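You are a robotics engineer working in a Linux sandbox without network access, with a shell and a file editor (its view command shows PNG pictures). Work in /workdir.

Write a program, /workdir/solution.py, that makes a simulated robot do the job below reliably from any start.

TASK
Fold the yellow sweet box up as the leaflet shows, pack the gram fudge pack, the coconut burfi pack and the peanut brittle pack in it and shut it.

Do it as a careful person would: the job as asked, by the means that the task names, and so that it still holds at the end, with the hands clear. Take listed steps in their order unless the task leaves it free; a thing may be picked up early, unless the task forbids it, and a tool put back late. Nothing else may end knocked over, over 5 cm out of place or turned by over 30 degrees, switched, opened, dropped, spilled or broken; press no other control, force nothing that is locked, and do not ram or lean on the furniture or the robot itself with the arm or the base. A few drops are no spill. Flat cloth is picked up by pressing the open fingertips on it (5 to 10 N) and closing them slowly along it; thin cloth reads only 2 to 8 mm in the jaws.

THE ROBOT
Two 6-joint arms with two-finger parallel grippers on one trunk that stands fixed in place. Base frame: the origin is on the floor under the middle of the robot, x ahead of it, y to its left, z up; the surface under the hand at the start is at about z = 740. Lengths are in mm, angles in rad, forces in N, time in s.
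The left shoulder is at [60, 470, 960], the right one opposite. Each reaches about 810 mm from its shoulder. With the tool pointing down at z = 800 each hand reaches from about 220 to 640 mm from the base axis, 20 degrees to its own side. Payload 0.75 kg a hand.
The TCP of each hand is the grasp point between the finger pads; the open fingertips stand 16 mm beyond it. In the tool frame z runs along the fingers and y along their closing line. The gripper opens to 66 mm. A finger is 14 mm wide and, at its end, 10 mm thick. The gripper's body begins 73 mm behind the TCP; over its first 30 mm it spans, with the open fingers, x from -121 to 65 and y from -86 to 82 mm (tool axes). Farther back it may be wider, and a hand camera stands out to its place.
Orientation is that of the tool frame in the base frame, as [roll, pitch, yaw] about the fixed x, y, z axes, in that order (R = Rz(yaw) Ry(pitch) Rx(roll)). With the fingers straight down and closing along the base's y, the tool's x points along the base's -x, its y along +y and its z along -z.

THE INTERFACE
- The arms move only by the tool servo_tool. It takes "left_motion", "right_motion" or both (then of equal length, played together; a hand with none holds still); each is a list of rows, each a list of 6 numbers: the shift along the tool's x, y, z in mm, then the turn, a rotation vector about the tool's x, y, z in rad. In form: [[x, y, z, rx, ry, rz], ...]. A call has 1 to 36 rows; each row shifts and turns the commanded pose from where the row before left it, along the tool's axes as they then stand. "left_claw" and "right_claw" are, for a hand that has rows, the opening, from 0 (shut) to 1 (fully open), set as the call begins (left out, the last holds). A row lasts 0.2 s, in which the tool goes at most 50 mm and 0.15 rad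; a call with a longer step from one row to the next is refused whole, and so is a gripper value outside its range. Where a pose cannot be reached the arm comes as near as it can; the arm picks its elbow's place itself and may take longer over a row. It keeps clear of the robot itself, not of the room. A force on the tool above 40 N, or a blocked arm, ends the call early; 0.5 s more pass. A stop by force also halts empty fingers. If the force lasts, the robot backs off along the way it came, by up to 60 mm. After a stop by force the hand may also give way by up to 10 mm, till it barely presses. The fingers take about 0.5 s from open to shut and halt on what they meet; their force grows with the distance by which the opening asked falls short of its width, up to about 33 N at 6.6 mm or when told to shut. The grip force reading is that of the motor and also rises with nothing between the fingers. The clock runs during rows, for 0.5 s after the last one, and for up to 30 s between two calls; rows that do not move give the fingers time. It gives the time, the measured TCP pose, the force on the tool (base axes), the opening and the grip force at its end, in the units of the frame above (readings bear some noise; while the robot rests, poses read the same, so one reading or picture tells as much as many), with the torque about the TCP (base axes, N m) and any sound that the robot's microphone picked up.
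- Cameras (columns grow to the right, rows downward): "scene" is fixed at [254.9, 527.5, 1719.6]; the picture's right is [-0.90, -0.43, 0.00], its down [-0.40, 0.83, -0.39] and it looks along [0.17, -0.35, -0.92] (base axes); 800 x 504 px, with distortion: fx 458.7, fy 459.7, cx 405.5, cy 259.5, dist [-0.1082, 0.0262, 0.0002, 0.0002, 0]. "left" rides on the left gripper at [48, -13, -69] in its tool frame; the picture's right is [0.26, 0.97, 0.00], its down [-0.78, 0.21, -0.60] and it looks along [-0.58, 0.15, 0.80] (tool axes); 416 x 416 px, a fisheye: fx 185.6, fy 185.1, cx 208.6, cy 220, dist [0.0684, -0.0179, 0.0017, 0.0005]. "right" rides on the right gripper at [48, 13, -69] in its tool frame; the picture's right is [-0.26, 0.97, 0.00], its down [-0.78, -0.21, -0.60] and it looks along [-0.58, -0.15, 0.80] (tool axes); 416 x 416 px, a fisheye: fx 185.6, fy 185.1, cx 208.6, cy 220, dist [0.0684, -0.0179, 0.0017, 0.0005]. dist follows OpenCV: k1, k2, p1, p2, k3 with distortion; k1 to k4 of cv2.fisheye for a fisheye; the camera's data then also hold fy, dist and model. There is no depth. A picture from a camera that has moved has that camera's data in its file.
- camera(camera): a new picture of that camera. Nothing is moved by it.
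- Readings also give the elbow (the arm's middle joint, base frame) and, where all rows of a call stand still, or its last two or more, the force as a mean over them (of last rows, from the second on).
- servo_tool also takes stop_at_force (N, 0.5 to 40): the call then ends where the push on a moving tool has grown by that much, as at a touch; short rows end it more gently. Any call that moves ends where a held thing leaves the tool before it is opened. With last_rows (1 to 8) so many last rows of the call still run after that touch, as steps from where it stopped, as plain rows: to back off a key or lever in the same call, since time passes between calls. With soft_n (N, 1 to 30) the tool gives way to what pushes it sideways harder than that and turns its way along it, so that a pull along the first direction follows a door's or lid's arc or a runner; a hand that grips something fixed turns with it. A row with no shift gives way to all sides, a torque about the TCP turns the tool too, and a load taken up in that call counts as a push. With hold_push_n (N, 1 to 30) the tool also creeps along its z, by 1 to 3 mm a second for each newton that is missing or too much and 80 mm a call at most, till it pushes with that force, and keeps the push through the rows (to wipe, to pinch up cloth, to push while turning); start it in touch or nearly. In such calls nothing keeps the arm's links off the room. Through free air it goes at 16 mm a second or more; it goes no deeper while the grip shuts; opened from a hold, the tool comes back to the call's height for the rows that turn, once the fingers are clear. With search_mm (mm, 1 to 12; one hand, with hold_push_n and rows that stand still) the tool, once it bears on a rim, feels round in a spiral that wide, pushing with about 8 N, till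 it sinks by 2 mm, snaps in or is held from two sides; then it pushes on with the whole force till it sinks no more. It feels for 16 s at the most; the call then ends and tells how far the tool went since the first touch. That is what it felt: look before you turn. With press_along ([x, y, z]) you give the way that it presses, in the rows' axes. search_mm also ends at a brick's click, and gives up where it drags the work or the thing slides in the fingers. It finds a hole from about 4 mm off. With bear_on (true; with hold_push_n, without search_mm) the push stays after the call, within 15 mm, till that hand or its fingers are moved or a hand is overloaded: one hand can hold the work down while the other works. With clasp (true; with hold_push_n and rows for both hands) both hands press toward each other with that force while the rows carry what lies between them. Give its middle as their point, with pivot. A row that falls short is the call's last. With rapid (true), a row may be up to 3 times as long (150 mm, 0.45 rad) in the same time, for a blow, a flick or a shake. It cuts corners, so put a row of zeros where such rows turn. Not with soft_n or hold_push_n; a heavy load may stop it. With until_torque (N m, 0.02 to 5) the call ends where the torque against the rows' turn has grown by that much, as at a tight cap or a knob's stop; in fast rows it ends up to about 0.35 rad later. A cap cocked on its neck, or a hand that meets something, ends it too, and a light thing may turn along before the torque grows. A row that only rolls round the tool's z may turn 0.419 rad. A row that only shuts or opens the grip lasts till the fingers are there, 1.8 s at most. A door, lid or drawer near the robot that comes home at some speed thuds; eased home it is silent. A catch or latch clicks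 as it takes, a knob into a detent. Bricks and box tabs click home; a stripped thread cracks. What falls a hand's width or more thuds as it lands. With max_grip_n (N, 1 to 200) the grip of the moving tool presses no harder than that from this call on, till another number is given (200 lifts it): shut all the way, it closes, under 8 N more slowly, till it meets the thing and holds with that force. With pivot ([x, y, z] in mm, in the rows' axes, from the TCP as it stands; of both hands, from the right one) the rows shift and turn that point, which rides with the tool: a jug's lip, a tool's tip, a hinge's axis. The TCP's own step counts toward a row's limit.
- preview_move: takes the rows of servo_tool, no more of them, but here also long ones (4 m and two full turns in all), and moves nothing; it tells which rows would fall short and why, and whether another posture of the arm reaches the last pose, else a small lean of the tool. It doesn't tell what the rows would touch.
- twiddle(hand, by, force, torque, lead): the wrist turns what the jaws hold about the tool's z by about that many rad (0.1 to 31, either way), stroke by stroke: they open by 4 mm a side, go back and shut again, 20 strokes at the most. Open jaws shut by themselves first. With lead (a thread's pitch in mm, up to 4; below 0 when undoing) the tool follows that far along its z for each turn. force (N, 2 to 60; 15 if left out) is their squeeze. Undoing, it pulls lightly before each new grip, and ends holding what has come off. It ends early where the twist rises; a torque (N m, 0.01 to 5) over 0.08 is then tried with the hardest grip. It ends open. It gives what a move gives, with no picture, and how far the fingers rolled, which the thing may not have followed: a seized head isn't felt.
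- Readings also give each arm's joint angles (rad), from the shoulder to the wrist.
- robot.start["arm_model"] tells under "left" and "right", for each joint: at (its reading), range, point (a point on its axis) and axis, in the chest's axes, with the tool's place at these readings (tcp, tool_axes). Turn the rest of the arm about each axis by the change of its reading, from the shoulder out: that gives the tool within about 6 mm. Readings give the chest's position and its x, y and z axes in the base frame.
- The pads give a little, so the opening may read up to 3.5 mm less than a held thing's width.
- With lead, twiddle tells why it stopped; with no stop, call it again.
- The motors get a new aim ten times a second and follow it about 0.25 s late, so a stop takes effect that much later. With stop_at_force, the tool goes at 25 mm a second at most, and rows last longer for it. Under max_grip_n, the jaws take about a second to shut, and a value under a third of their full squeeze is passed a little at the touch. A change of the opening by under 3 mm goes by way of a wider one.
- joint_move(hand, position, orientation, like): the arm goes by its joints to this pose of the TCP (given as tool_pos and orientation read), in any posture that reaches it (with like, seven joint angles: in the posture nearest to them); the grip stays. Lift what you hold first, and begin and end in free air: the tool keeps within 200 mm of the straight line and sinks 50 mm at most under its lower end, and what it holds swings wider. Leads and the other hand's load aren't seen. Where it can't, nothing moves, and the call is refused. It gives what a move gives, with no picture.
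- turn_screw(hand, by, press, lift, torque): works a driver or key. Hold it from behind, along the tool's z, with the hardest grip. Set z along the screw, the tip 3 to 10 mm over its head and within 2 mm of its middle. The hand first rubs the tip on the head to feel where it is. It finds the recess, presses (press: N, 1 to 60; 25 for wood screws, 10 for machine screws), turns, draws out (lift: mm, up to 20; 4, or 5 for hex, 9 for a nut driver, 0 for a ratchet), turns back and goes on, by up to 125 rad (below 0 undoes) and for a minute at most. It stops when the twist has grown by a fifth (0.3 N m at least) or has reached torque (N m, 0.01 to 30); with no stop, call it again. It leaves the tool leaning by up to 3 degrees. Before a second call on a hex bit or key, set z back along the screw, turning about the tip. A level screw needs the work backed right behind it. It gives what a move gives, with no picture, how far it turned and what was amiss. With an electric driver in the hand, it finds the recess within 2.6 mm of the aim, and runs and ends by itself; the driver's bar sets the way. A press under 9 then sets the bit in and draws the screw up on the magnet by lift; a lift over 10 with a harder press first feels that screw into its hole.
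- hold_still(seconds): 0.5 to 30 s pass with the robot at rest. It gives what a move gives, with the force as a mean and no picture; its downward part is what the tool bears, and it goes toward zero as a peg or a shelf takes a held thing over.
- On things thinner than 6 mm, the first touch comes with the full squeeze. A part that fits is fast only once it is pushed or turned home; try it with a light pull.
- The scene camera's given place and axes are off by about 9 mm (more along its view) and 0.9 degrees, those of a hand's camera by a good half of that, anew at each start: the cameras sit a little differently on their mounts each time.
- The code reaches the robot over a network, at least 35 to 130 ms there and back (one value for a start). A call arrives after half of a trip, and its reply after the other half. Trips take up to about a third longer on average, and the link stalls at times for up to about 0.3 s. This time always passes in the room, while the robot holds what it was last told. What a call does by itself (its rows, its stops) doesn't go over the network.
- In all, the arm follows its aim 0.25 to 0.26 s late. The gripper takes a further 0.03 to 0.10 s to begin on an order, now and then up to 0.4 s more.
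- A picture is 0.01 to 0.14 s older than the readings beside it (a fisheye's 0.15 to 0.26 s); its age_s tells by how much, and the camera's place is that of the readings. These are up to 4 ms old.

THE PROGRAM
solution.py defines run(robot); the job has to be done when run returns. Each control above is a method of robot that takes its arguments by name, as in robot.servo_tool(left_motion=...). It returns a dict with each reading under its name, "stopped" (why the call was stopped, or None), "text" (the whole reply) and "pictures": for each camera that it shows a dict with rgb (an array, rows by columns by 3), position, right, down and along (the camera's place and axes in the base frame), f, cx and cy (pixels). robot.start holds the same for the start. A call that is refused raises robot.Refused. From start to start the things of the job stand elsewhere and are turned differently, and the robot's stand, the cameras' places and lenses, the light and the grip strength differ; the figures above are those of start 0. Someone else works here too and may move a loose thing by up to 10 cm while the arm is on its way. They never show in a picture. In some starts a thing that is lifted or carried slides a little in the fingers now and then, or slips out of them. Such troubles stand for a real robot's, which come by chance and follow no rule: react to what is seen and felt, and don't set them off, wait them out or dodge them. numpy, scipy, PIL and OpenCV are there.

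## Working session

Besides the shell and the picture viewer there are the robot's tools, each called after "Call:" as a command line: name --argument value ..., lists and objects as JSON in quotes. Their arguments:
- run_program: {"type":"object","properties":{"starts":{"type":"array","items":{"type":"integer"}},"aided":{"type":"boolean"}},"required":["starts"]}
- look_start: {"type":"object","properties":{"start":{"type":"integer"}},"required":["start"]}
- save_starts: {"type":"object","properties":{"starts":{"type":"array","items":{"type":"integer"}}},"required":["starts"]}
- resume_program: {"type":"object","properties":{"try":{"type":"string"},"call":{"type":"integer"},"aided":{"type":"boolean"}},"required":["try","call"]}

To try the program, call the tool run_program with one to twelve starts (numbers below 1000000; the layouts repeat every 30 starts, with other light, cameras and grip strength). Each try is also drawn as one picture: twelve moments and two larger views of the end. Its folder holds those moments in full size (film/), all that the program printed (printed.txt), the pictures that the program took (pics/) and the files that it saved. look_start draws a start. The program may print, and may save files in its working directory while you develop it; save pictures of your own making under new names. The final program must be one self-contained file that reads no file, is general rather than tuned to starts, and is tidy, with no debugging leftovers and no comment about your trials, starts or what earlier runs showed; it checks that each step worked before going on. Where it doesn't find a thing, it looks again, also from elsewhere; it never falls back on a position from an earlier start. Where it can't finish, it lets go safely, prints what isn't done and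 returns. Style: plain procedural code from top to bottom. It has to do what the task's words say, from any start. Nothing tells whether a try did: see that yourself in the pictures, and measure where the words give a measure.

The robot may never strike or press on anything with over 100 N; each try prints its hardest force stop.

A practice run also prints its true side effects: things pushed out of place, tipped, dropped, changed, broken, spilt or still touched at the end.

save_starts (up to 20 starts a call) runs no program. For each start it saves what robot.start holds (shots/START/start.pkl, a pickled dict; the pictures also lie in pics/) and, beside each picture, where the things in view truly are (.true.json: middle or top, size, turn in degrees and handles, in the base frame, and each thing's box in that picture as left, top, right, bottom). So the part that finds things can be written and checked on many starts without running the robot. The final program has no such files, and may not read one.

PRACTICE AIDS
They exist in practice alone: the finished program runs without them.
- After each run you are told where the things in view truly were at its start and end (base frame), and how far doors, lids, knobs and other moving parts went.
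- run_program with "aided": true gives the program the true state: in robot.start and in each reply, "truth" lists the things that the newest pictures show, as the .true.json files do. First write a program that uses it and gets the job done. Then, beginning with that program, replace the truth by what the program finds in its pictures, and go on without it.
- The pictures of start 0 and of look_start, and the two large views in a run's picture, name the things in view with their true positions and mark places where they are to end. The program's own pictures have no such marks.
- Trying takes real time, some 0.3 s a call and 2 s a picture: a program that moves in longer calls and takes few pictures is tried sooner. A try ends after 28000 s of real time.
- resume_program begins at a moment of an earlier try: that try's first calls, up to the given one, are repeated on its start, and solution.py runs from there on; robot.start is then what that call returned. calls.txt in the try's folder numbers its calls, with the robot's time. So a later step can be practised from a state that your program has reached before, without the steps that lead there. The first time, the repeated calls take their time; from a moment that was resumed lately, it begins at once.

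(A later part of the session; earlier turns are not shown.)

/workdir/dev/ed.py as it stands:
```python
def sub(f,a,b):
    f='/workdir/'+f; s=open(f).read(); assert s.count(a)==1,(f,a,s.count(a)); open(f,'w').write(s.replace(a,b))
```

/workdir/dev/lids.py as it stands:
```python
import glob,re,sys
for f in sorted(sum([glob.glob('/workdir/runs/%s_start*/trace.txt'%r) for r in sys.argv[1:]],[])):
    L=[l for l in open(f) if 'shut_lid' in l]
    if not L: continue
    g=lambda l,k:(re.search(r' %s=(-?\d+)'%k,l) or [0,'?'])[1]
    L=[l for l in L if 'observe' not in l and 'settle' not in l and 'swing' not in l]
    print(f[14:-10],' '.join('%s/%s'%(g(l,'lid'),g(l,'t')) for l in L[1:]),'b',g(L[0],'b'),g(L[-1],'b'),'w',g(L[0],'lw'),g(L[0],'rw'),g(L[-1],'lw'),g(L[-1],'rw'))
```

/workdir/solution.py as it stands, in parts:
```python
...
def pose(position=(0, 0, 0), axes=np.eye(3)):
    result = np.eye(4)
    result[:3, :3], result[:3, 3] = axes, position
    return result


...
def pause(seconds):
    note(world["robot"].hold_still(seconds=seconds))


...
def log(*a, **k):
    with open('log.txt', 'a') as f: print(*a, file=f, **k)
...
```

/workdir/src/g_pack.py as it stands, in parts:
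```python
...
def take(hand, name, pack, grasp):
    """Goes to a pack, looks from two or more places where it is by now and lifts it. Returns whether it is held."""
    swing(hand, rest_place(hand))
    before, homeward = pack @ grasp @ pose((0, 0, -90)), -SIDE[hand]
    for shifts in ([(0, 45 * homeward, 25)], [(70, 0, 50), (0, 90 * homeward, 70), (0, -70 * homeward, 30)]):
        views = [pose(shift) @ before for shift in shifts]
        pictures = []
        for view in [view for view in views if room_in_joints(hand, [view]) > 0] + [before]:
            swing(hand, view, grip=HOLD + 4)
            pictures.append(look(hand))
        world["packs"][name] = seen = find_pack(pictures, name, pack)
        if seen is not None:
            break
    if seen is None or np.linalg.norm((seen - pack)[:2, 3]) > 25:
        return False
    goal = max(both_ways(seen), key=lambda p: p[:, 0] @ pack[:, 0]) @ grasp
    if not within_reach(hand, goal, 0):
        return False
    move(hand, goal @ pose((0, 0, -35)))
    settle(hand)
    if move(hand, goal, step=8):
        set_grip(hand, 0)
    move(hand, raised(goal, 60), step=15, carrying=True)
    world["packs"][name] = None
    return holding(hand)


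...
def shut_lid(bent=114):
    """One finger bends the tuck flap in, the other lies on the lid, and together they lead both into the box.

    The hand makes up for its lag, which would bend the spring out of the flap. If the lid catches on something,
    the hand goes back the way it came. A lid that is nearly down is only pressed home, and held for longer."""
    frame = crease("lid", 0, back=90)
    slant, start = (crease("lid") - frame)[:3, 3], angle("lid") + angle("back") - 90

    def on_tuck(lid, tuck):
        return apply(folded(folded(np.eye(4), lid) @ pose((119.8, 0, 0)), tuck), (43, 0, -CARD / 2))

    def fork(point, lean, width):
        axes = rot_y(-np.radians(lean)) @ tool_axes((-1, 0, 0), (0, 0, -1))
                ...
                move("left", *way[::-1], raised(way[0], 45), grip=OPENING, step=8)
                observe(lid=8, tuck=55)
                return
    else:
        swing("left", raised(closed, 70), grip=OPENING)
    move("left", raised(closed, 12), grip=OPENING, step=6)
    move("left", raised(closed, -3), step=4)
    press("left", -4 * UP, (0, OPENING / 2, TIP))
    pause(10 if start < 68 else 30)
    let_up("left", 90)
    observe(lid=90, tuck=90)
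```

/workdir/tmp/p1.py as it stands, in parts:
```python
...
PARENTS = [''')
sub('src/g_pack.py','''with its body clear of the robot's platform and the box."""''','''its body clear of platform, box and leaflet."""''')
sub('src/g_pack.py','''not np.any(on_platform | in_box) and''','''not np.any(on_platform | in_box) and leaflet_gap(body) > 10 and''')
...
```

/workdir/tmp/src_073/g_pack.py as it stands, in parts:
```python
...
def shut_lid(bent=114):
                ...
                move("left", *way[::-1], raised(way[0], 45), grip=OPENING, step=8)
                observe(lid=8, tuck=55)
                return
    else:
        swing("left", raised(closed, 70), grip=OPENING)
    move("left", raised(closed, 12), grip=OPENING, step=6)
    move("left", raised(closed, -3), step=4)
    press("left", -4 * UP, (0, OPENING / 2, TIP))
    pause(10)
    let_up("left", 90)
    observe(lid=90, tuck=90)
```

Call:
run_program --starts '[115,65,60,63]' --aided true

```text
start 115: the program ran to its end; ended at 1801 s after 910 calls; force stops 0; side effects: none; picture: runs/075_start115/film.png
truly, at the start (base frame, mm): yellow sweet box middle [369.0, 338.0, 741.0], turned -116.0 degrees; gram fudge pack middle [553.0, -5.0, 753.0], turned 93.0 degrees; yellow sweet box inside top [373.0, 336.0, 742.0], turned -116.0 degrees; coconut burfi pack middle [478.0, -7.0, 753.0], turned 88.0 degrees; peanut brittle pack middle [403.0, -8.0, 753.0], turned 92.0 degrees; yellow sweet box left outer wall middle [427.0, 458.0, 741.0], turned to 0.0 degrees (shut 90.0, open 0.0); yellow sweet box left front ear middle [336.0, 489.0, 741.0], turned to -0.0 degrees (shut 90.0, open 0.0); yellow sweet box front wall middle [282.0, 380.0, 741.0], turned to 0.0 degrees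 (shut 90.0, open 0.0); yellow sweet box left wall top middle [444.0, 493.0, 741.0], turned to 0.0 degrees (shut 90.0, open 0.0); small steel tray middle [478.0, -7.0, 744.0], turned 91.0 degrees; yellow sweet box left inner wall middle [461.0, 528.0, 741.0], turned to 0.0 degrees (shut 90.0, open 0.0); yellow sweet box left back ear middle [509.0, 405.0, 741.0], turned to 0.0 degrees (shut 90.0, open 0.0); yellow sweet box back wall middle [457.0, 295.0, 741.0], turned to -0.0 degrees (shut 90.0, open 0.0); yellow sweet box right inner wall middle [277.0, 148.0, 741.0], turned to 0.0 degrees (shut 90.0, open 0.0); yellow sweet box right front ear middle [230.0, 270.0, 741.0], turned to -0.0 degrees (shut 90.0, open 0.0); yellow sweet box right wall top middle [294.0, 182.0, 741.0], turned to 0.0 degrees (shut 90.0, open 0.0)
truly, at the end (base frame, mm): orange t-shirt middle [339.0, 812.0, 778.0]; yellow sweet box left wall top middle [392.0, 437.0, 813.0], turned to 95.4 degrees (shut 90.0, open 0.0); yellow sweet box left outer wall middle [391.0, 440.0, 778.0], turned to 89.7 degrees (shut 90.0, open 0.0); yellow sweet box left lid wing middle [396.0, 430.0, 784.0], turned to 92.5 degrees (shut 90.0, open 0.0); yellow sweet box left inner wall middle [394.0, 434.0, 777.0], turned to 84.0 degrees (shut 90.0, open 0.0); blue plastic basin middle [445.0, 807.0, 765.0], turned -90.0 degrees; small steel tray middle [478.0, -7.0, 744.0], turned 91.0 degrees; yellow sweet box lid middle [428.0, 350.0, 812.0], turned to 91.0 degrees (shut 90.0, open 0.0); yellow sweet box front wall middle [368.0, 326.0, 777.0], turned to 85.2 degrees (shut 90.0, open 0.0); yellow sweet box tuck flap middle [373.0, 328.0, 776.0], turned to 88.5 degrees (shut 90.0, open 0.0); checked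 towel middle [543.0, 815.0, 769.0]; yellow sweet box back wall middle [484.0, 372.0, 778.0], turned to 91.1 degrees (shut 90.0, open 0.0)
truly, parts that move: yellow sweet box left outer wall turns from 90 (shut) to 0 (open) degrees: 0 at the start, 0 to 91.2 on the way, 89.7 at the end; yellow sweet box left front ear turns from 90 (shut) to 0 (open) degrees: -0 at the start, -16.6 to 154.5 on the way, 89.5 at the end; yellow sweet box front wall turns from 90 (shut) to 0 (open) degrees: 0 at the start, 0 to 145.6 on the way, 85.2 at the end; yellow sweet box left wall top turns from 90 (shut) to 0 (open) degrees: 0 at the start, -0.2 to 97.5 on the way, 95.4 at the end; yellow sweet box left inner wall turns from 90 (shut) to 0 (open) degrees: 0 at the start, 0 to 108.8 on the way, 84 at the end; yellow sweet box left back ear turns from 90 (shut) to 0 (open) degrees: 0 at the start, -62.3 to 153.2 on the way, 89.6 at the end; yellow sweet box back wall turns from 90 (shut) to 0 (open) degrees: -0 at the start, -0 to 91.1 on the way, 91.1 at the end; yellow sweet box right inner wall turns from 90 (shut) to 0 (open) degrees: 0 at the start, 0 to 109.8 on the way, 85.9 at the end

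start 65: the program ran to its end; ended at 1864 s after 940 calls; force stops 0; side effects: none; picture: runs/075_start65/film.png
truly, at the start (base frame, mm): yellow sweet box middle [298.0, 354.0, 741.0], turned -86.0 degrees; gram fudge pack middle [520.0, -9.0, 753.0], turned 126.0 degrees; yellow sweet box inside top [302.0, 354.0, 742.0], turned -86.0 degrees; coconut burfi pack middle [458.0, -50.0, 753.0], turned 121.0 degrees; peanut brittle pack middle [395.0, -92.0, 753.0], turned 125.0 degrees; small steel tray middle [458.0, -50.0, 744.0], turned 124.0 degrees; yellow sweet box right inner wall middle [312.0, 143.0, 741.0], turned to 0.0 degrees (shut 90.0, open 0.0); yellow sweet box back wall middle [395.0, 361.0, 741.0], turned to -0.0 degrees (shut 90.0, open 0.0); yellow sweet box lid middle [491.0, 367.0, 741.0], turned to -0.0 degrees (shut 90.0, open 0.0); yellow sweet box right back ear middle [402.0, 239.0, 741.0], turned to 0.0 degrees (shut 90.0, open 0.0); yellow sweet box right wall top middle [309.0, 182.0, 741.0], turned to 0.0 degrees (shut 90.0, open 0.0); yellow sweet box left back ear middle [385.0, 482.0, 741.0], turned to 0.0 degrees (shut 90.0, open 0.0); yellow sweet box right lid wing middle [499.0, 253.0, 741.0], turned to 0.0 degrees (shut 90.0, open 0.0); yellow sweet box left lid wing middle [484.0, 482.0, 741.0], turned to 0.0 degrees (shut 90.0, open 0.0); yellow sweet box tuck flap middle [583.0, 373.0, 741.0], turned to -0.0 degrees (shut 90.0, open 0.0); yellow sweet box right outer wall middle [307.0, 221.0, 741.0], turned to 0.0 degrees (shut 90.0, open 0.0)
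truly, at the end (base frame, mm): orange t-shirt middle [288.0, 812.0, 778.0]; yellow sweet box left wall top middle [382.0, 440.0, 813.0], turned to 95.4 degrees (shut 90.0, open 0.0); yellow sweet box left outer wall middle [381.0, 443.0, 778.0], turned to 89.7 degrees (shut 90.0, open 0.0); small steel tray middle [458.0, -50.0, 744.0], turned 124.0 degrees; yellow sweet box left lid wing middle [386.0, 433.0, 784.0], turned to 92.4 degrees (shut 90.0, open 0.0); yellow sweet box left inner wall middle [383.0, 437.0, 777.0], turned to 84.1 degrees (shut 90.0, open 0.0); blue plastic basin middle [395.0, 807.0, 765.0], turned -90.0 degrees; checked towel middle [493.0, 815.0, 769.0]; yellow sweet box lid middle [420.0, 353.0, 812.0], turned to 91.0 degrees (shut 90.0, open 0.0); yellow sweet box front wall middle [361.0, 328.0, 777.0], turned to 85.2 degrees (shut 90.0, open 0.0); yellow sweet box tuck flap middle [365.0, 330.0, 776.0], turned to 88.5 degrees (shut 90.0, open 0.0); yellow sweet box back wall middle [475.0, 377.0, 778.0], turned to 91.1 degrees (shut 90.0, open 0.0)
truly, parts that move: yellow sweet box right inner wall turns from 90 (shut) to 0 (open) degrees: 0 at the start, 0 to 108.9 on the way, 87.5 at the end; yellow sweet box back wall turns from 90 (shut) to 0 (open) degrees: -0 at the start, -0.1 to 91.1 on the way, 91.1 at the end; yellow sweet box lid turns from 90 (shut) to 0 (open) degrees: -0 at the start, -36.6 to 91 on the way, 91 at the end; yellow sweet box right back ear turns from 90 (shut) to 0 (open) degrees: 0 at the start, -68.3 to 147.9 on the way, 89.6 at the end; yellow sweet box right wall top turns from 90 (shut) to 0 (open) degrees: 0 at the start, -0.8 to 98.4 on the way, 91.9 at the end; yellow sweet box left back ear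 turns from 90 (shut) to 0 (open) degrees: 0 at the start, -68.3 to 155 on the way, 89.6 at the end; yellow sweet box right lid wing turns from 90 (shut) to 0 (open) degrees: 0 at the start, 0 to 150.1 on the way, 89.2 at the end; yellow sweet box left lid wing turns from 90 (shut) to 0 (open) degrees: 0 at the start, -42.9 to 156.2 on the way, 92.4 at the end

start 60: the program ran to its end; ended at 1782 s after 905 calls; force stops 0; side effects: none; picture: runs/075_start60/film.png
truly, at the start (base frame, mm): yellow sweet box middle [347.0, 310.0, 741.0], turned -107.0 degrees; gram fudge pack middle [419.0, -27.0, 753.0], turned -109.0 degrees; yellow sweet box inside top [351.0, 309.0, 742.0], turned -107.0 degrees; coconut burfi pack middle [489.0, -54.0, 753.0], turned -114.0 degrees; peanut brittle pack middle [559.0, -81.0, 753.0], turned -110.0 degrees; yellow sweet box left outer wall middle [385.0, 438.0, 741.0], turned to -0.0 degrees (shut 90.0, open 0.0); yellow sweet box back wall middle [440.0, 282.0, 741.0], turned to -0.0 degrees (shut 90.0, open 0.0); yellow sweet box left back ear middle [474.0, 399.0, 741.0], turned to 0.0 degrees (shut 90.0, open 0.0); yellow sweet box left wall top middle [396.0, 476.0, 741.0], turned to 0.0 degrees (shut 90.0, open 0.0); yellow sweet box front wall middle [254.0, 338.0, 741.0], turned to 0.0 degrees (shut 90.0, open 0.0); yellow sweet box left front ear middle [290.0, 455.0, 741.0], turned to -0.0 degrees (shut 90.0, open 0.0); small steel tray middle [489.0, -54.0, 744.0], turned -111.0 degrees; yellow sweet box left inner wall middle [407.0, 513.0, 741.0], turned to 0.0 degrees (shut 90.0, open 0.0); yellow sweet box right inner wall middle [286.0, 108.0, 741.0], turned to 0.0 degrees (shut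 90.0, open 0.0); yellow sweet box lid middle [532.0, 255.0, 741.0], turned to -0.0 degrees (shut 90.0, open 0.0); yellow sweet box left lid wing middle [566.0, 364.0, 741.0], turned to 0.0 degrees (shut 90.0, open 0.0)
truly, at the end (base frame, mm): yellow sweet box left wall top middle [387.0, 437.0, 813.0], turned to 95.3 degrees (shut 90.0, open 0.0); orange t-shirt middle [338.0, 862.0, 778.0]; yellow sweet box left outer wall middle [386.0, 440.0, 778.0], turned to 89.7 degrees (shut 90.0, open 0.0); yellow sweet box left lid wing middle [389.0, 429.0, 787.0], turned to 91.6 degrees (shut 90.0, open 0.0); yellow sweet box left inner wall middle [388.0, 434.0, 777.0], turned to 84.1 degrees (shut 90.0, open 0.0); small steel tray middle [489.0, -54.0, 744.0], turned -111.0 degrees; blue plastic basin middle [445.0, 857.0, 765.0], turned -90.0 degrees; yellow sweet box lid middle [424.0, 350.0, 815.0], turned to 88.2 degrees (shut 90.0, open 0.0); yellow sweet box tuck flap middle [369.0, 327.0, 782.0], turned to 91.1 degrees (shut 90.0, open 0.0); yellow sweet box front wall middle [365.0, 325.0, 777.0], turned to 85.8 degrees (shut 90.0, open 0.0); yellow sweet box back wall middle [479.0, 373.0, 778.0], turned to 91.1 degrees (shut 90.0, open 0.0); checked towel middle [543.0, 865.0, 769.0]
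truly, parts that move: yellow sweet box left outer wall turns from 90 (shut) to 0 (open) degrees: -0 at the start, -0 to 90.5 on the way, 89.7 at the end; yellow sweet box back wall turns from 90 (shut) to 0 (open) degrees: -0 at the start, -0 to 92.2 on the way, 91.1 at the end; yellow sweet box left back ear turns from 90 (shut) to 0 (open) degrees: 0 at the start, -65.8 to 155.6 on the way, 89.6 at the end; yellow sweet box left wall top turns from 90 (shut) to 0 (open) degrees: 0 at the start, -0.2 to 99.6 on the way, 95.3 at the end; yellow sweet box front wall turns from 90 (shut) to 0 (open) degrees: 0 at the start, -0.1 to 146 on the way, 85.8 at the end; yellow sweet box left front ear turns from 90 (shut) to 0 (open) degrees: -0 at the start, -17.5 to 150.4 on the way, 89.5 at the end; yellow sweet box left inner wall turns from 90 (shut) to 0 (open) degrees: 0 at the start, 0 to 109.2 on the way, 84.1 at the end; yellow sweet box right inner wall turns from 90 (shut) to 0 (open) degrees: 0 at the start, 0 to 109.1 on the way, 85.7 at the end

start 63: the program ran to its end; ended at 2326 s after 1154 calls; force stops 1, the hardest at 40 N; side effects: none; picture: runs/075_start63/film.png
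truly, at the start (base frame, mm): yellow sweet box middle [331.0, 346.0, 741.0], turned -124.0 degrees; gram fudge pack middle [415.0, -107.0, 753.0], turned -46.0 degrees; yellow sweet box inside top [334.0, 343.0, 742.0], turned -124.0 degrees; coconut burfi pack middle [471.0, -57.0, 753.0], turned -51.0 degrees; peanut brittle pack middle [527.0, -7.0, 753.0], turned -47.0 degrees; small steel tray middle [471.0, -57.0, 744.0], turned -48.0 degrees; yellow sweet box back wall middle [412.0, 291.0, 741.0], turned to -0.0 degrees (shut 90.0, open 0.0); yellow sweet box right outer wall middle [256.0, 236.0, 741.0], turned to 0.0 degrees (shut 90.0, open 0.0); yellow sweet box right back ear middle [342.0, 191.0, 741.0], turned to 0.0 degrees (shut 90.0, open 0.0); yellow sweet box right lid wing middle [427.0, 141.0, 741.0], turned to 0.0 degrees (shut 90.0, open 0.0); yellow sweet box front wall middle [251.0, 401.0, 741.0], turned to 0.0 degrees (shut 90.0, open 0.0); yellow sweet box right wall top middle [234.0, 203.0, 741.0], turned to 0.0 degrees (shut 90.0, open 0.0); yellow sweet box right front ear middle [183.0, 300.0, 741.0], turned to -0.0 degrees (shut 90.0, open 0.0); yellow sweet box left outer wall middle [407.0, 456.0, 741.0], turned to -0.0 degrees (shut 90.0, open 0.0); yellow sweet box left back ear middle [479.0, 392.0, 741.0], turned to 0.0 degrees (shut 90.0, open 0.0); yellow sweet box lid middle [491.0, 236.0, 741.0], turned to -0.0 degrees (shut 90.0, open 0.0)
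truly, at the end (base frame, mm): yellow sweet box middle [419.0, 350.0, 741.0], turned -67.0 degrees; orange t-shirt middle [288.0, 812.0, 778.0]; yellow sweet box left wall top middle [382.0, 437.0, 814.0], turned to 95.0 degrees (shut 90.0, open 0.0); yellow sweet box left lid wing middle [385.0, 431.0, 805.0], turned to 90.2 degrees (shut 90.0, open 0.0); yellow sweet box left outer wall middle [381.0, 440.0, 778.0], turned to 89.6 degrees (shut 90.0, open 0.0); blue plastic basin middle [395.0, 807.0, 765.0], turned -90.0 degrees; small steel tray middle [477.0, -51.0, 744.0], turned -48.0 degrees; checked towel middle [493.0, 815.0, 769.0]; yellow sweet box lid middle [427.0, 354.0, 831.0], turned to 76.6 degrees (shut 90.0, open 0.0); yellow sweet box tuck flap middle [369.0, 329.0, 816.0], turned to 96.0 degrees (shut 90.0, open 0.0); yellow sweet box front wall middle [361.0, 326.0, 777.0], turned to 86.5 degrees (shut 90.0, open 0.0); yellow sweet box back wall middle [478.0, 375.0, 778.0], turned to 86.4 degrees (shut 90.0, open 0.0)
truly, parts that move: yellow sweet box back wall turns from 90 (shut) to 0 (open) degrees: -0 at the start, -0.1 to 135.3 on the way, 86.4 at the end; yellow sweet box right outer wall turns from 90 (shut) to 0 (open) degrees: 0 at the start, -2.9 to 90.5 on the way, 89.6 at the end; yellow sweet box right back ear turns from 90 (shut) to 0 (open) degrees: 0 at the start, -64.6 to 150 on the way, 89.5 at the end; yellow sweet box right lid wing turns from 90 (shut) to 0 (open) degrees: 0 at the start, 0 to 151.6 on the way, 90 at the end; yellow sweet box front wall turns from 90 (shut) to 0 (open) degrees: 0 at the start, 0 to 145.4 on the way, 86.5 at the end; yellow sweet box right wall top turns from 90 (shut) to 0 (open)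 degrees: 0 at the start, -0.7 to 96.1 on the way, 93.3 at the end; yellow sweet box right front ear turns from 90 (shut) to 0 (open) degrees: -0 at the start, -15.7 to 164.3 on the way, 89.5 at the end; yellow sweet box left outer wall turns from 90 (shut) to 0 (open) degrees: -0 at the start, -0 to 91 on the way, 89.6 at the end
Not done: shutting it, because the lid does not stay shut.
```

```bash
cd /workdir; python3 dev/lids.py 075; for s in 60 63; do grep -E "shut|STOP|bend" runs/075_start$s/log.txt | cut -c1-170; done; ./sl 075_start63 150 | sed -n '1,200p' | grep -v pack | cut -c1-120 | head -60
```

```text
075_start115 3/42 ?/112 4/114 11/110 19/110 27/112 35/110 43/110 54/112 62/114 70/113 76/99 90/89 91/88 91/88 91/88 b ? 91 w 92 94 92 94
075_start60 3/44 3/132 4/134 12/129 20/129 27/133 33/132 41/131 54/136 59/132 70/139 77/99 91/88 91/88 91/89 88/91 b ? 91 w 92 92 92 92
075_start63 3/43 ?/136 3/142 11/140 20/139 26/135 34/140 40/142 53/143 59/140 66/142 74/100 84/96 86/95 91/89 85/94 85/94 91/89 91/89 91/89 83/95 83/95 91/89 91/89 91/88 91/88 93/86 75/98 82/95 93/86 93/86 93/86 93/86 96/84 77/96 b ? 86 w 90 90 90 90
075_start65 ?/46 ?/110 ?/111 9/109 18/110 24/111 32/111 40/110 52/115 59/116 69/116 77/98 90/90 91/88 91/88 91/88 b ? 91 w 92 89 92 89
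  STOP 394 row 2 (left hand): the held thing left the tool;  fold_side>roll_side
  STOP 601 row 2 (left hand): the held thing left the tool;  fold_side>roll_side
34 c867 t1695 bend_tuck (433 357 -66) b=89 lid=6 t=44 lw=93 rw=91 A 0.93 ERR 0 -1 -1
shut 1 132
35 c897 t1764 shut_lid (424 354 -67) b=92 lid=85 t=96 lw=93 rw=91 A 1.09 ERR 1 1 -1
  STOP 325 row 2 (left hand): the force on the tool passed its limit at 40 N  raise_walls>lift_front_wall>crease_up
  STOP 503 row 2 (left hand): the held thing left the tool;  fold_side>roll_side
  STOP 704 row 2 (left hand): the held thing left the tool;  fold_side>roll_side
  STOP 790 row 4 (right hand): the held thing left the tool;  pack_box>bring_nearer>take
41 c1067 t2028 bend_tuck (421 358 -67) b=88 lid=5 t=43 lw=93 rw=91 A 0.92 ERR -1 2 1
shut 1 142
42 c1097 t2097 shut_lid (409 353 -66) b=92 lid=84 t=98 lw=90 rw=91 A 1.08 ERR -0 4 1
shut 2 142
43 c1112 t2167 shut_lid (413 353 -66) b=95 lid=80 t=102 lw=89 rw=91 A 1.08 ERR 4 4 1 t=102/95
shut 3 142
44 c1129 t2237 shut_lid (413 353 -66) b=91 lid=74 t=103 lw=89 rw=91 A 1.08 ERR 2 4 1
shut 4 142
45 c1146 t2307 shut_lid (417 354 -67) b=90 lid=74 t=102 lw=89 rw=91 A 1.08 ERR 3 4 0 t=102/96
(326 sl sl sl sl h lift_wing of_back sl sl h [STOP325] lift_front lift_front of_front fi fi LF RF n_front CT [STOP503] R
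```

```bash
cd /workdir && python3 - <<'EOF'
exec(open('dev/ed.py').read())
sub('src/g_pack.py','pause(10 if start < 68 else 30)','pause(10)')
sub('src/g_pack.py','A lid that is nearly down is only pressed home, and held for longer.','A lid that is nearly down is only pressed home.')
sub('src/g_pack.py','''    for shifts in ([(0, 45 * homeward, 25)], [(70, 0, 50), (0, 90 * homeward, 70), (0, -70 * homeward, 30)]):
        views = [pose(shift) @ before for shift in shifts]
        pictures = []
''','''    for shifts in ([(0, 45 * homeward, 25)], [(-50, 45 * homeward, 100), (60, 20 * homeward, 40)]):
        views, pictures = [pose(shift) @ before for shift in shifts], []
''')
EOF
awk 'length>120' src/*.py; python3 dev/dry.py 24 n | head -1; cat src/[a-y]_*.py > solution.py; python3 -c "import ast;ast.parse(open('/workdir/solution.py').read())"; grep -c "log(" solution.py; rm -rf tmp/src_076; cp -r src tmp/src_076; diff -r tmp/src_073 src | grep -c '^[<>]'
```

```text
24 ok rows 4311 obs 36 s(328 330 -87) s(440 325 -87) c(360 210 65) c(400 340 -65) b(320 40) b(320 40)
5
43
Exception ignored on flushing sys.stdout:
BrokenPipeError: [Errno 32] Broken pipe
```

```bash
cd /workdir && grep -n "log(" solution.py | cut -c1-100; grep -n -E "pickle|open\(|truth|DEV" solution.py | head
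```

```text
571:    contrast = np.log((sample(red, pixels + 2 * normals) + 25) / (sample(red, pixels - 2 * norma
694:    brown = np.ma.masked_where((red < 60) | (yellowness(rgb) > 0.3), np.log((red + 10) / (blue +
703:        blue = np.log(top_view(picture, picture["smooth"], xs, np.arange(20, 380, 4.0))[..., 2] 
887:                   shade=np.log(picture["smooth"][..., 1] + 15), edges=[])
1102:        return np.log((rgb[..., ::2] + 10) / (rgb[..., 1:2] + 10))
```

Call:
run_program --starts '[121,122,124,126,127,128,129,133,134,136,146,149]'

```text
start 121: the program ran to its end; ended at 1930 s after 958 calls; force stops 0; side effects: none; picture: runs/076_start121/film.png
truly, at the start (base frame, mm): yellow sweet box middle [347.0, 371.0, 741.0], turned -59.0 degrees; gram fudge pack middle [346.0, 28.0, 753.0], turned -136.0 degrees; yellow sweet box inside top [350.0, 374.0, 742.0], turned -59.0 degrees; coconut burfi pack middle [397.0, -27.0, 753.0], turned -141.0 degrees; peanut brittle pack middle [447.0, -83.0, 753.0], turned -137.0 degrees; small steel tray middle [397.0, -27.0, 744.0], turned -138.0 degrees; yellow sweet box front wall middle [264.0, 321.0, 741.0], turned to 0.0 degrees (shut 90.0, open 0.0); yellow sweet box right front ear middle [328.0, 217.0, 741.0], turned to -0.0 degrees (shut 90.0, open 0.0); yellow sweet box back wall middle [430.0, 422.0, 741.0], turned to -0.0 degrees (shut 90.0, open 0.0); yellow sweet box right outer wall middle [416.0, 258.0, 741.0], turned to 0.0 degrees (shut 90.0, open 0.0); yellow sweet box left outer wall middle [277.0, 485.0, 741.0], turned to -0.0 degrees (shut 90.0, open 0.0); yellow sweet box left front ear middle [201.0, 425.0, 741.0], turned to -0.0 degrees (shut 90.0, open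 0.0); yellow sweet box right back ear middle [492.0, 318.0, 741.0], turned to 0.0 degrees (shut 90.0, open 0.0); yellow sweet box right wall top middle [437.0, 224.0, 741.0], turned to 0.0 degrees (shut 90.0, open 0.0); yellow sweet box right inner wall middle [457.0, 191.0, 741.0], turned to 0.0 degrees (shut 90.0, open 0.0); yellow sweet box left back ear middle [365.0, 525.0, 741.0], turned to 0.0 degrees (shut 90.0, open 0.0)
truly, at the end (base frame, mm): yellow sweet box left wall top middle [384.0, 442.0, 813.0], turned to 95.3 degrees (shut 90.0, open 0.0); small steel tray middle [399.0, -29.0, 744.0], turned -137.0 degrees; orange t-shirt middle [339.0, 862.0, 778.0]; yellow sweet box left outer wall middle [383.0, 445.0, 778.0], turned to 89.7 degrees (shut 90.0, open 0.0); yellow sweet box left lid wing middle [388.0, 435.0, 784.0], turned to 92.6 degrees (shut 90.0, open 0.0); blue plastic basin middle [445.0, 857.0, 765.0], turned -90.0 degrees; yellow sweet box lid middle [424.0, 357.0, 812.0], turned to 91.0 degrees (shut 90.0, open 0.0); yellow sweet box front wall middle [366.0, 329.0, 777.0], turned to 85.1 degrees (shut 90.0, open 0.0); yellow sweet box tuck flap middle [371.0, 331.0, 776.0], turned to 88.5 degrees (shut 90.0, open 0.0); yellow sweet box back wall middle [479.0, 382.0, 778.0], turned to 91.1 degrees (shut 90.0, open 0.0); checked towel middle [543.0, 865.0, 769.0]
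truly, parts that move: yellow sweet box front wall turns from 90 (shut) to 0 (open) degrees: 0 at the start, 0 to 145.6 on the way, 85.1 at the end; yellow sweet box right front ear turns from 90 (shut) to 0 (open) degrees: -0 at the start, -16.6 to 164.8 on the way, 89.8 at the end; yellow sweet box back wall turns from 90 (shut) to 0 (open) degrees: -0 at the start, -0.2 to 91.8 on the way, 91.1 at the end; yellow sweet box right outer wall turns from 90 (shut) to 0 (open) degrees: 0 at the start, -0.7 to 90.6 on the way, 89.6 at the end; yellow sweet box left outer wall turns from 90 (shut) to 0 (open) degrees: -0 at the start, -0 to 91.3 on the way, 89.7 at the end; yellow sweet box left front ear turns from 90 (shut) to 0 (open) degrees: -0 at the start, -16.6 to 149.4 on the way, 89.5 at the end; yellow sweet box right back ear turns from 90 (shut) to 0 (open) degrees: 0 at the start, -62.5 to 146 on the way, 89.6 at the end; yellow sweet box right wall top turns from 90 (shut) to 0 (open) degrees: 0 at the start, -0.6 to 96.8 on the way, 93.7 at the end

start 122: the program ran to its end; ended at 1881 s after 955 calls; force stops 0; side effects: none; picture: runs/076_start122/film.png
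truly, at the start (base frame, mm): yellow sweet box middle [386.0, 340.0, 741.0], turned -61.0 degrees; gram fudge pack middle [434.0, -62.0, 753.0], turned 165.0 degrees; yellow sweet box inside top [389.0, 342.0, 742.0], turned -61.0 degrees; coconut burfi pack middle [412.0, -134.0, 753.0], turned 160.0 degrees; peanut brittle pack middle [389.0, -206.0, 753.0], turned 164.0 degrees; yellow sweet box right outer wall middle [451.0, 224.0, 741.0], turned to 0.0 degrees (shut 90.0, open 0.0); yellow sweet box right front ear middle [362.0, 187.0, 741.0], turned to -0.0 degrees (shut 90.0, open 0.0); yellow sweet box right wall top middle [470.0, 190.0, 741.0], turned to 0.0 degrees (shut 90.0, open 0.0); yellow sweet box front wall middle [301.0, 292.0, 741.0], turned to 0.0 degrees (shut 90.0, open 0.0); yellow sweet box right back ear middle [529.0, 281.0, 741.0], turned to 0.0 degrees (shut 90.0, open 0.0); small steel tray middle [412.0, -134.0, 744.0], turned 163.0 degrees; yellow sweet box right inner wall middle [489.0, 156.0, 741.0], turned to 0.0 degrees (shut 90.0, open 0.0); yellow sweet box back wall middle [471.0, 388.0, 741.0], turned to -0.0 degrees (shut 90.0, open 0.0); yellow sweet box left front ear middle [242.0, 399.0, 741.0], turned to -0.0 degrees (shut 90.0, open 0.0); yellow sweet box left outer wall middle [320.0, 456.0, 741.0], turned to -0.0 degrees (shut 90.0, open 0.0); yellow sweet box right lid wing middle [611.0, 335.0, 741.0], turned to 0.0 degrees (shut 90.0, open 0.0)
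truly, at the end (base frame, mm): orange t-shirt middle [339.0, 762.0, 778.0]; small steel tray middle [412.0, -134.0, 744.0], turned 163.0 degrees; yellow sweet box left wall top middle [387.0, 436.0, 813.0], turned to 95.3 degrees (shut 90.0, open 0.0); yellow sweet box left outer wall middle [386.0, 439.0, 778.0], turned to 89.7 degrees (shut 90.0, open 0.0); yellow sweet box left lid wing middle [391.0, 429.0, 784.0], turned to 92.8 degrees (shut 90.0, open 0.0); yellow sweet box left inner wall middle [388.0, 433.0, 778.0], turned to 84.1 degrees (shut 90.0, open 0.0); blue plastic basin middle [445.0, 757.0, 765.0], turned -90.0 degrees; yellow sweet box lid middle [426.0, 350.0, 812.0], turned to 91.0 degrees (shut 90.0, open 0.0); checked towel middle [543.0, 765.0, 769.0]; yellow sweet box front wall middle [368.0, 323.0, 777.0], turned to 85.1 degrees (shut 90.0, open 0.0); yellow sweet box tuck flap middle [372.0, 326.0, 776.0], turned to 88.5 degrees (shut 90.0, open 0.0); yellow sweet box back wall middle [481.0, 375.0, 778.0], turned to 91.1 degrees (shut 90.0, open 0.0)
truly, parts that move: yellow sweet box right outer wall turns from 90 (shut) to 0 (open) degrees: 0 at the start, -1.6 to 90.7 on the way, 89.6 at the end; yellow sweet box right front ear turns from 90 (shut) to 0 (open) degrees: -0 at the start, -14.3 to 165.6 on the way, 89.6 at the end; yellow sweet box right wall top turns from 90 (shut) to 0 (open) degrees: 0 at the start, -0.5 to 96.8 on the way, 93.6 at the end; yellow sweet box front wall turns from 90 (shut) to 0 (open) degrees: 0 at the start, 0 to 145.1 on the way, 85.1 at the end; yellow sweet box right back ear turns from 90 (shut) to 0 (open) degrees: 0 at the start, -66.8 to 153.7 on the way, 89.6 at the end; yellow sweet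 box right inner wall turns from 90 (shut) to 0 (open) degrees: 0 at the start, 0 to 108.7 on the way, 85.8 at the end; yellow sweet box back wall turns from 90 (shut) to 0 (open) degrees: -0 at the start, -0.1 to 91.1 on the way, 91.1 at the end; yellow sweet box left front ear turns from 90 (shut) to 0 (open) degrees: -0 at the start, -14.3 to 149.8 on the way, 89.5 at the end

start 124: the program ran to its end; ended at 1905 s after 972 calls; force stops 0; side effects: none; picture: runs/076_start124/film.png
truly, at the start (base frame, mm): yellow sweet box middle [316.0, 381.0, 741.0], turned -87.0 degrees; gram fudge pack middle [529.0, -73.0, 753.0], turned 24.0 degrees; yellow sweet box inside top [320.0, 381.0, 742.0], turned -87.0 degrees; coconut burfi pack middle [501.0, -3.0, 753.0], turned 19.0 degrees; peanut brittle pack middle [473.0, 67.0, 753.0], turned 23.0 degrees; yellow sweet box back wall middle [413.0, 386.0, 741.0], turned to -0.0 degrees (shut 90.0, open 0.0); yellow sweet box left back ear middle [404.0, 508.0, 741.0], turned to 0.0 degrees (shut 90.0, open 0.0); yellow sweet box left outer wall middle [308.0, 514.0, 741.0], turned to 0.0 degrees (shut 90.0, open 0.0); small steel tray middle [501.0, -3.0, 744.0], turned 22.0 degrees; yellow sweet box front wall middle [219.0, 375.0, 741.0], turned to 0.0 degrees (shut 90.0, open 0.0); yellow sweet box left wall top middle [306.0, 553.0, 741.0], turned to 0.0 degrees (shut 90.0, open 0.0); yellow sweet box lid middle [509.0, 392.0, 741.0], turned to -0.0 degrees (shut 90.0, open 0.0); yellow sweet box right back ear middle [419.0, 265.0, 741.0], turned to 0.0 degrees (shut 90.0, open 0.0); yellow sweet box left front ear middle [213.0, 497.0, 741.0], turned to -0.0 degrees (shut 90.0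, open 0.0); yellow sweet box right inner wall middle [328.0, 170.0, 741.0], turned to 0.0 degrees (shut 90.0, open 0.0); yellow sweet box right outer wall middle [323.0, 247.0, 741.0], turned to 0.0 degrees (shut 90.0, open 0.0)
truly, at the end (base frame, mm): yellow sweet box left wall top middle [407.0, 440.0, 813.0], turned to 95.1 degrees (shut 90.0, open 0.0); orange t-shirt middle [339.0, 862.0, 778.0]; yellow sweet box left outer wall middle [406.0, 443.0, 778.0], turned to 89.7 degrees (shut 90.0, open 0.0); yellow sweet box left lid wing middle [411.0, 435.0, 784.0], turned to 89.2 degrees (shut 90.0, open 0.0); yellow sweet box left inner wall middle [409.0, 438.0, 778.0], turned to 84.3 degrees (shut 90.0, open 0.0); small steel tray middle [501.0, -4.0, 744.0], turned 22.0 degrees; blue plastic basin middle [445.0, 857.0, 765.0], turned -90.0 degrees; yellow sweet box lid middle [455.0, 359.0, 812.0], turned to 91.0 degrees (shut 90.0, open 0.0); yellow sweet box front wall middle [399.0, 327.0, 777.0], turned to 85.2 degrees (shut 90.0, open 0.0); yellow sweet box tuck flap middle [403.0, 329.0, 776.0], turned to 88.5 degrees (shut 90.0, open 0.0); yellow sweet box back wall middle [507.0, 389.0, 778.0], turned to 91.1 degrees (shut 90.0, open 0.0); checked towel middle [543.0, 865.0, 769.0]
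truly, parts that move: yellow sweet box back wall turns from 90 (shut) to 0 (open) degrees: -0 at the start, -0 to 95.4 on the way, 91.1 at the end; yellow sweet box left back ear turns from 90 (shut) to 0 (open) degrees: 0 at the start, -74.2 to 157.4 on the way, 89.6 at the end; yellow sweet box left outer wall turns from 90 (shut) to 0 (open) degrees: 0 at the start, 0 to 90.9 on the way, 89.7 at the end; yellow sweet box front wall turns from 90 (shut) to 0 (open) degrees: 0 at the start, 0 to 146.7 on the way, 85.2 at the end; yellow sweet box left wall top turns from 90 (shut) to 0 (open) degrees: 0 at the start, -0.2 to 98.6 on the way, 95.1 at the end; yellow sweet box lid turns from 90 (shut) to 0 (open) degrees: -0 at the start, -38.3 to 91 on the way, 91 at the end; yellow sweet box right back ear turns from 90 (shut) to 0 (open) degrees: 0 at the start, -52.5 to 143.9 on the way, 89.5 at the end; yellow sweet box left front ear turns from 90 (shut) to 0 (open) degrees: -0 at the start, -19.6 to 149.8 on the way, 89.5 at the end

start 126: the program ran to its end; ended at 2237 s after 1160 calls; force stops 1, the hardest at 40 N; side effects: none; picture: runs/076_start126/film.png
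truly, at the start (base frame, mm): yellow sweet box middle [422.0, 254.0, 741.0], turned -50.0 degrees; gram fudge pack middle [482.0, -92.0, 753.0], turned -95.0 degrees; yellow sweet box inside top [425.0, 257.0, 742.0], turned -50.0 degrees; coconut burfi pack middle [557.0, -101.0, 753.0], turned -100.0 degrees; peanut brittle pack middle [631.0, -110.0, 753.0], turned -96.0 degrees; yellow sweet box back wall middle [497.0, 317.0, 741.0], turned to -0.0 degrees (shut 90.0, open 0.0); yellow sweet box left outer wall middle [336.0, 357.0, 741.0], turned to -0.0 degrees (shut 90.0, open 0.0); yellow sweet box front wall middle [347.0, 192.0, 741.0], turned to 0.0 degrees (shut 90.0, open 0.0); yellow sweet box left back ear middle [418.0, 409.0, 741.0], turned to 0.0 degrees (shut 90.0, open 0.0); yellow sweet box left front ear middle [270.0, 286.0, 741.0], turned to -0.0 degrees (shut 90.0, open 0.0); yellow sweet box left wall top middle [311.0, 386.0, 741.0], turned to 0.0 degrees (shut 90.0, open 0.0); yellow sweet box right outer wall middle [508.0, 152.0, 741.0], turned to 0.0 degrees (shut 90.0, open 0.0); yellow sweet box right back ear middle [574.0, 222.0, 741.0], turned to 0.0 degrees (shut 90.0, open 0.0); yellow sweet box left inner wall middle [287.0, 416.0, 741.0], turned to 0.0 degrees (shut 90.0, open 0.0); yellow sweet box lid middle [571.0, 378.0, 741.0], turned to -0.0 degrees (shut 90.0, open 0.0); yellow sweet box right front ear middle [426.0, 99.0, 741.0], turned to -0.0 degrees (shut 90.0, open 0.0)
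truly, at the end (base frame, mm): orange t-shirt middle [389.0, 712.0, 778.0]; yellow sweet box left wall top middle [384.0, 450.0, 813.0], turned to 95.3 degrees (shut 90.0, open 0.0); yellow sweet box left outer wall middle [383.0, 453.0, 778.0], turned to 89.7 degrees (shut 90.0, open 0.0); yellow sweet box left lid wing middle [388.0, 443.0, 784.0], turned to 91.3 degrees (shut 90.0, open 0.0); yellow sweet box left inner wall middle [385.0, 447.0, 778.0], turned to 84.1 degrees (shut 90.0, open 0.0); small steel tray middle [557.0, -101.0, 744.0], turned -97.0 degrees; blue plastic basin middle [495.0, 707.0, 765.0], turned -90.0 degrees; yellow sweet box lid middle [422.0, 364.0, 812.0], turned to 91.0 degrees (shut 90.0, open 0.0); yellow sweet box front wall middle [364.0, 338.0, 777.0], turned to 85.2 degrees (shut 90.0, open 0.0); yellow sweet box tuck flap middle [368.0, 340.0, 776.0], turned to 88.5 degrees (shut 90.0, open 0.0); yellow sweet box back wall middle [478.0, 389.0, 778.0], turned to 91.1 degrees (shut 90.0, open 0.0); checked towel middle [593.0, 715.0, 769.0]; yellow sweet box right wall top middle [461.0, 278.0, 814.0], turned to 93.7 degrees (shut 90.0, open 0.0)
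truly, parts that move: yellow sweet box back wall turns from 90 (shut) to 0 (open) degrees: -0 at the start, -0 to 91.1 on the way, 91.1 at the end; yellow sweet box left outer wall turns from 90 (shut) to 0 (open) degrees: -0 at the start, -1.2 to 91.2 on the way, 89.7 at the end; yellow sweet box front wall turns from 90 (shut) to 0 (open) degrees: 0 at the start, 0 to 145.1 on the way, 85.2 at the end; yellow sweet box left back ear turns from 90 (shut) to 0 (open) degrees: 0 at the start, -71.3 to 151.4 on the way, 89.6 at the end; yellow sweet box left front ear turns from 90 (shut) to 0 (open) degrees: -0 at the start, -14.3 to 146.2 on the way, 89.5 at the end; yellow sweet box left wall top turns from 90 (shut) to 0 (open) degrees: 0 at the start, -0.1 to 96.8 on the way, 95.3 at the end; yellow sweet box right outer wall turns from 90 (shut) to 0 (open) degrees: 0 at the start, -1.9 to 90.5 on the way, 89.6 at the end; yellow sweet box right back ear turns from 90 (shut) to 0 (open) degrees: 0 at the start, -50.8 to 152.4 on the way, 89.6 at the end

start 127: the program ran to its end; ended at 1993 s after 1054 calls; force stops 0; side effects: none; picture: runs/076_start127/film.png
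truly, at the start (base frame, mm): yellow sweet box middle [414.0, 261.0, 741.0], turned -80.0 degrees; gram fudge pack middle [511.0, -73.0, 753.0], turned 157.0 degrees; yellow sweet box inside top [418.0, 262.0, 742.0], turned -80.0 degrees; coconut burfi pack middle [479.0, -141.0, 753.0], turned 152.0 degrees; peanut brittle pack middle [447.0, -208.0, 753.0], turned 156.0 degrees; small steel tray middle [479.0, -141.0, 744.0], turned 155.0 degrees; yellow sweet box right front ear middle [341.0, 124.0, 741.0], turned to -0.0 degrees (shut 90.0, open 0.0); yellow sweet box front wall middle [318.0, 244.0, 741.0], turned to 0.0 degrees (shut 90.0, open 0.0); yellow sweet box right inner wall middle [451.0, 53.0, 741.0], turned to 0.0 degrees (shut 90.0, open 0.0); yellow sweet box right outer wall middle [438.0, 130.0, 741.0], turned to 0.0 degrees (shut 90.0, open 0.0); yellow sweet box right wall top middle [444.0, 91.0, 741.0], turned to 0.0 degrees (shut 90.0, open 0.0); yellow sweet box right back ear middle [530.0, 158.0, 741.0], turned to 0.0 degrees (shut 90.0, open 0.0); yellow sweet box left front ear middle [298.0, 364.0, 741.0], turned to -0.0 degrees (shut 90.0, open 0.0); yellow sweet box back wall middle [510.0, 278.0, 741.0], turned to -0.0 degrees (shut 90.0, open 0.0); yellow sweet box left outer wall middle [391.0, 393.0, 741.0], turned to 0.0 degrees (shut 90.0, open 0.0); yellow sweet box left wall top middle [384.0, 431.0, 741.0], turned to 0.0 degrees (shut 90.0, open 0.0)
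truly, at the end (base frame, mm): yellow sweet box middle [426.0, 353.0, 741.0], turned -63.0 degrees; small steel tray middle [479.0, -141.0, 744.0], turned 155.0 degrees; yellow sweet box left wall top middle [383.0, 437.0, 813.0], turned to 95.1 degrees (shut 90.0, open 0.0); orange t-shirt middle [439.0, 762.0, 778.0]; yellow sweet box left outer wall middle [381.0, 440.0, 778.0], turned to 89.7 degrees (shut 90.0, open 0.0); yellow sweet box left lid wing middle [387.0, 430.0, 784.0], turned to 91.4 degrees (shut 90.0, open 0.0); yellow sweet box left inner wall middle [384.0, 434.0, 778.0], turned to 84.3 degrees (shut 90.0, open 0.0); yellow sweet box lid middle [426.0, 353.0, 812.0], turned to 91.0 degrees (shut 90.0, open 0.0); yellow sweet box tuck flap middle [373.0, 326.0, 776.0], turned to 88.5 degrees (shut 90.0, open 0.0); yellow sweet box front wall middle [368.0, 324.0, 777.0], turned to 85.1 degrees (shut 90.0, open 0.0); blue plastic basin middle [545.0, 757.0, 765.0], turned -90.0 degrees; yellow sweet box back wall middle [480.0, 381.0, 778.0], turned to 91.1 degrees (shut 90.0, open 0.0)
truly, parts that move: yellow sweet box right front ear turns from 90 (shut) to 0 (open) degrees: -0 at the start, -7.8 to 164.7 on the way, 89.8 at the end; yellow sweet box front wall turns from 90 (shut) to 0 (open) degrees: 0 at the start, -0.1 to 142 on the way, 85.1 at the end; yellow sweet box right inner wall turns from 90 (shut) to 0 (open) degrees: 0 at the start, 0 to 109.9 on the way, 85.8 at the end; yellow sweet box right outer wall turns from 90 (shut) to 0 (open) degrees: 0 at the start, -1.9 to 90.8 on the way, 89.6 at the end; yellow sweet box right wall top turns from 90 (shut) to 0 (open) degrees: 0 at the start, -0.5 to 96.9 on the way, 93.6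 at the end; yellow sweet box right back ear turns from 90 (shut) to 0 (open) degrees: 0 at the start, -54.5 to 156.7 on the way, 89.6 at the end; yellow sweet box left front ear turns from 90 (shut) to 0 (open) degrees: -0 at the start, -7.8 to 151.2 on the way, 89.5 at the end; yellow sweet box back wall turns from 90 (shut) to 0 (open) degrees: -0 at the start, -0 to 92.7 on the way, 91.1 at the end

start 128: the program ran to its end; ended at 1918 s after 990 calls; force stops 0; side effects: none; picture: runs/076_start128/film.png
truly, at the start (base frame, mm): yellow sweet box middle [369.0, 272.0, 741.0], turned -95.0 degrees; gram fudge pack middle [483.0, -216.0, 753.0], turned 44.0 degrees; yellow sweet box inside top [373.0, 271.0, 742.0], turned -95.0 degrees; coconut burfi pack middle [432.0, -160.0, 753.0], turned 39.0 degrees; peanut brittle pack middle [382.0, -105.0, 753.0], turned 43.0 degrees; yellow sweet box right front ear middle [263.0, 158.0, 741.0], turned to -0.0 degrees (shut 90.0, open 0.0); yellow sweet box right outer wall middle [358.0, 138.0, 741.0], turned to 0.0 degrees (shut 90.0, open 0.0); yellow sweet box right wall top middle [355.0, 100.0, 741.0], turned to 0.0 degrees (shut 90.0, open 0.0); yellow sweet box front wall middle [272.0, 280.0, 741.0], turned to 0.0 degrees (shut 90.0, open 0.0); yellow sweet box right inner wall middle [352.0, 61.0, 741.0], turned to 0.0 degrees (shut 90.0, open 0.0); small steel tray middle [432.0, -160.0, 744.0], turned 42.0 degrees; yellow sweet box right back ear middle [455.0, 142.0, 741.0], turned to 0.0 degrees (shut 90.0, open 0.0); yellow sweet box back wall middle [466.0, 264.0, 741.0], turned to -0.0 degrees (shut 90.0, open 0.0); yellow sweet box left front ear middle [283.0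, 401.0, 741.0], turned to -0.0 degrees (shut 90.0, open 0.0); yellow sweet box left outer wall middle [380.0, 405.0, 741.0], turned to -0.0 degrees (shut 90.0, open 0.0); yellow sweet box right lid wing middle [553.0, 141.0, 741.0], turned to 0.0 degrees (shut 90.0, open 0.0)
truly, at the end (base frame, mm): orange t-shirt middle [389.0, 712.0, 778.0]; small steel tray middle [432.0, -160.0, 744.0], turned 42.0 degrees; yellow sweet box left wall top middle [393.0, 445.0, 814.0], turned to 94.4 degrees (shut 90.0, open 0.0); yellow sweet box left outer wall middle [392.0, 447.0, 778.0], turned to 89.7 degrees (shut 90.0, open 0.0); yellow sweet box left inner wall middle [394.0, 442.0, 778.0], turned to 85.1 degrees (shut 90.0, open 0.0); yellow sweet box left lid wing middle [397.0, 436.0, 784.0], turned to 95.6 degrees (shut 90.0, open 0.0); blue plastic basin middle [495.0, 707.0, 765.0], turned -90.0 degrees; yellow sweet box lid middle [432.0, 359.0, 812.0], turned to 91.0 degrees (shut 90.0, open 0.0); yellow sweet box front wall middle [374.0, 332.0, 777.0], turned to 85.0 degrees (shut 90.0, open 0.0); yellow sweet box tuck flap middle [379.0, 334.0, 776.0], turned to 88.5 degrees (shut 90.0, open 0.0); yellow sweet box back wall middle [487.0, 384.0, 778.0], turned to 91.1 degrees (shut 90.0, open 0.0); checked towel middle [593.0, 715.0, 769.0]
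truly, parts that move: yellow sweet box right front ear turns from 90 (shut) to 0 (open) degrees: -0 at the start, -12.6 to 166.4 on the way, 89.6 at the end; yellow sweet box right outer wall turns from 90 (shut) to 0 (open) degrees: 0 at the start, -1.1 to 90.5 on the way, 89.6 at the end; yellow sweet box right wall top turns from 90 (shut) to 0 (open) degrees: 0 at the start, -0.5 to 98.2 on the way, 93.5 at the end; yellow sweet box front wall turns from 90 (shut) to 0 (open) degrees: 0 at the start, 0 to 144.3 on the way, 85 at the end; yellow sweet box right inner wall turns from 90 (shut) to 0 (open) degrees: 0 at the start, 0 to 109.5 on the way, 85.9 at the end; yellow sweet box right back ear turns from 90 (shut) to 0 (open) degrees: 0 at the start, -70.5 to 159 on the way, 89.5 at the end; yellow sweet box back wall turns from 90 (shut) to 0 (open) degrees: -0 at the start, -0 to 91.1 on the way, 91.1 at the end; yellow sweet box left front ear turns from 90 (shut) to 0 (open) degrees: -0 at the start, -12.6 to 154.4 on the way, 89.5 at the end

start 129: the program ran to its end; ended at 1781 s after 905 calls; force stops 0; side effects: none; picture: runs/076_start129/film.png
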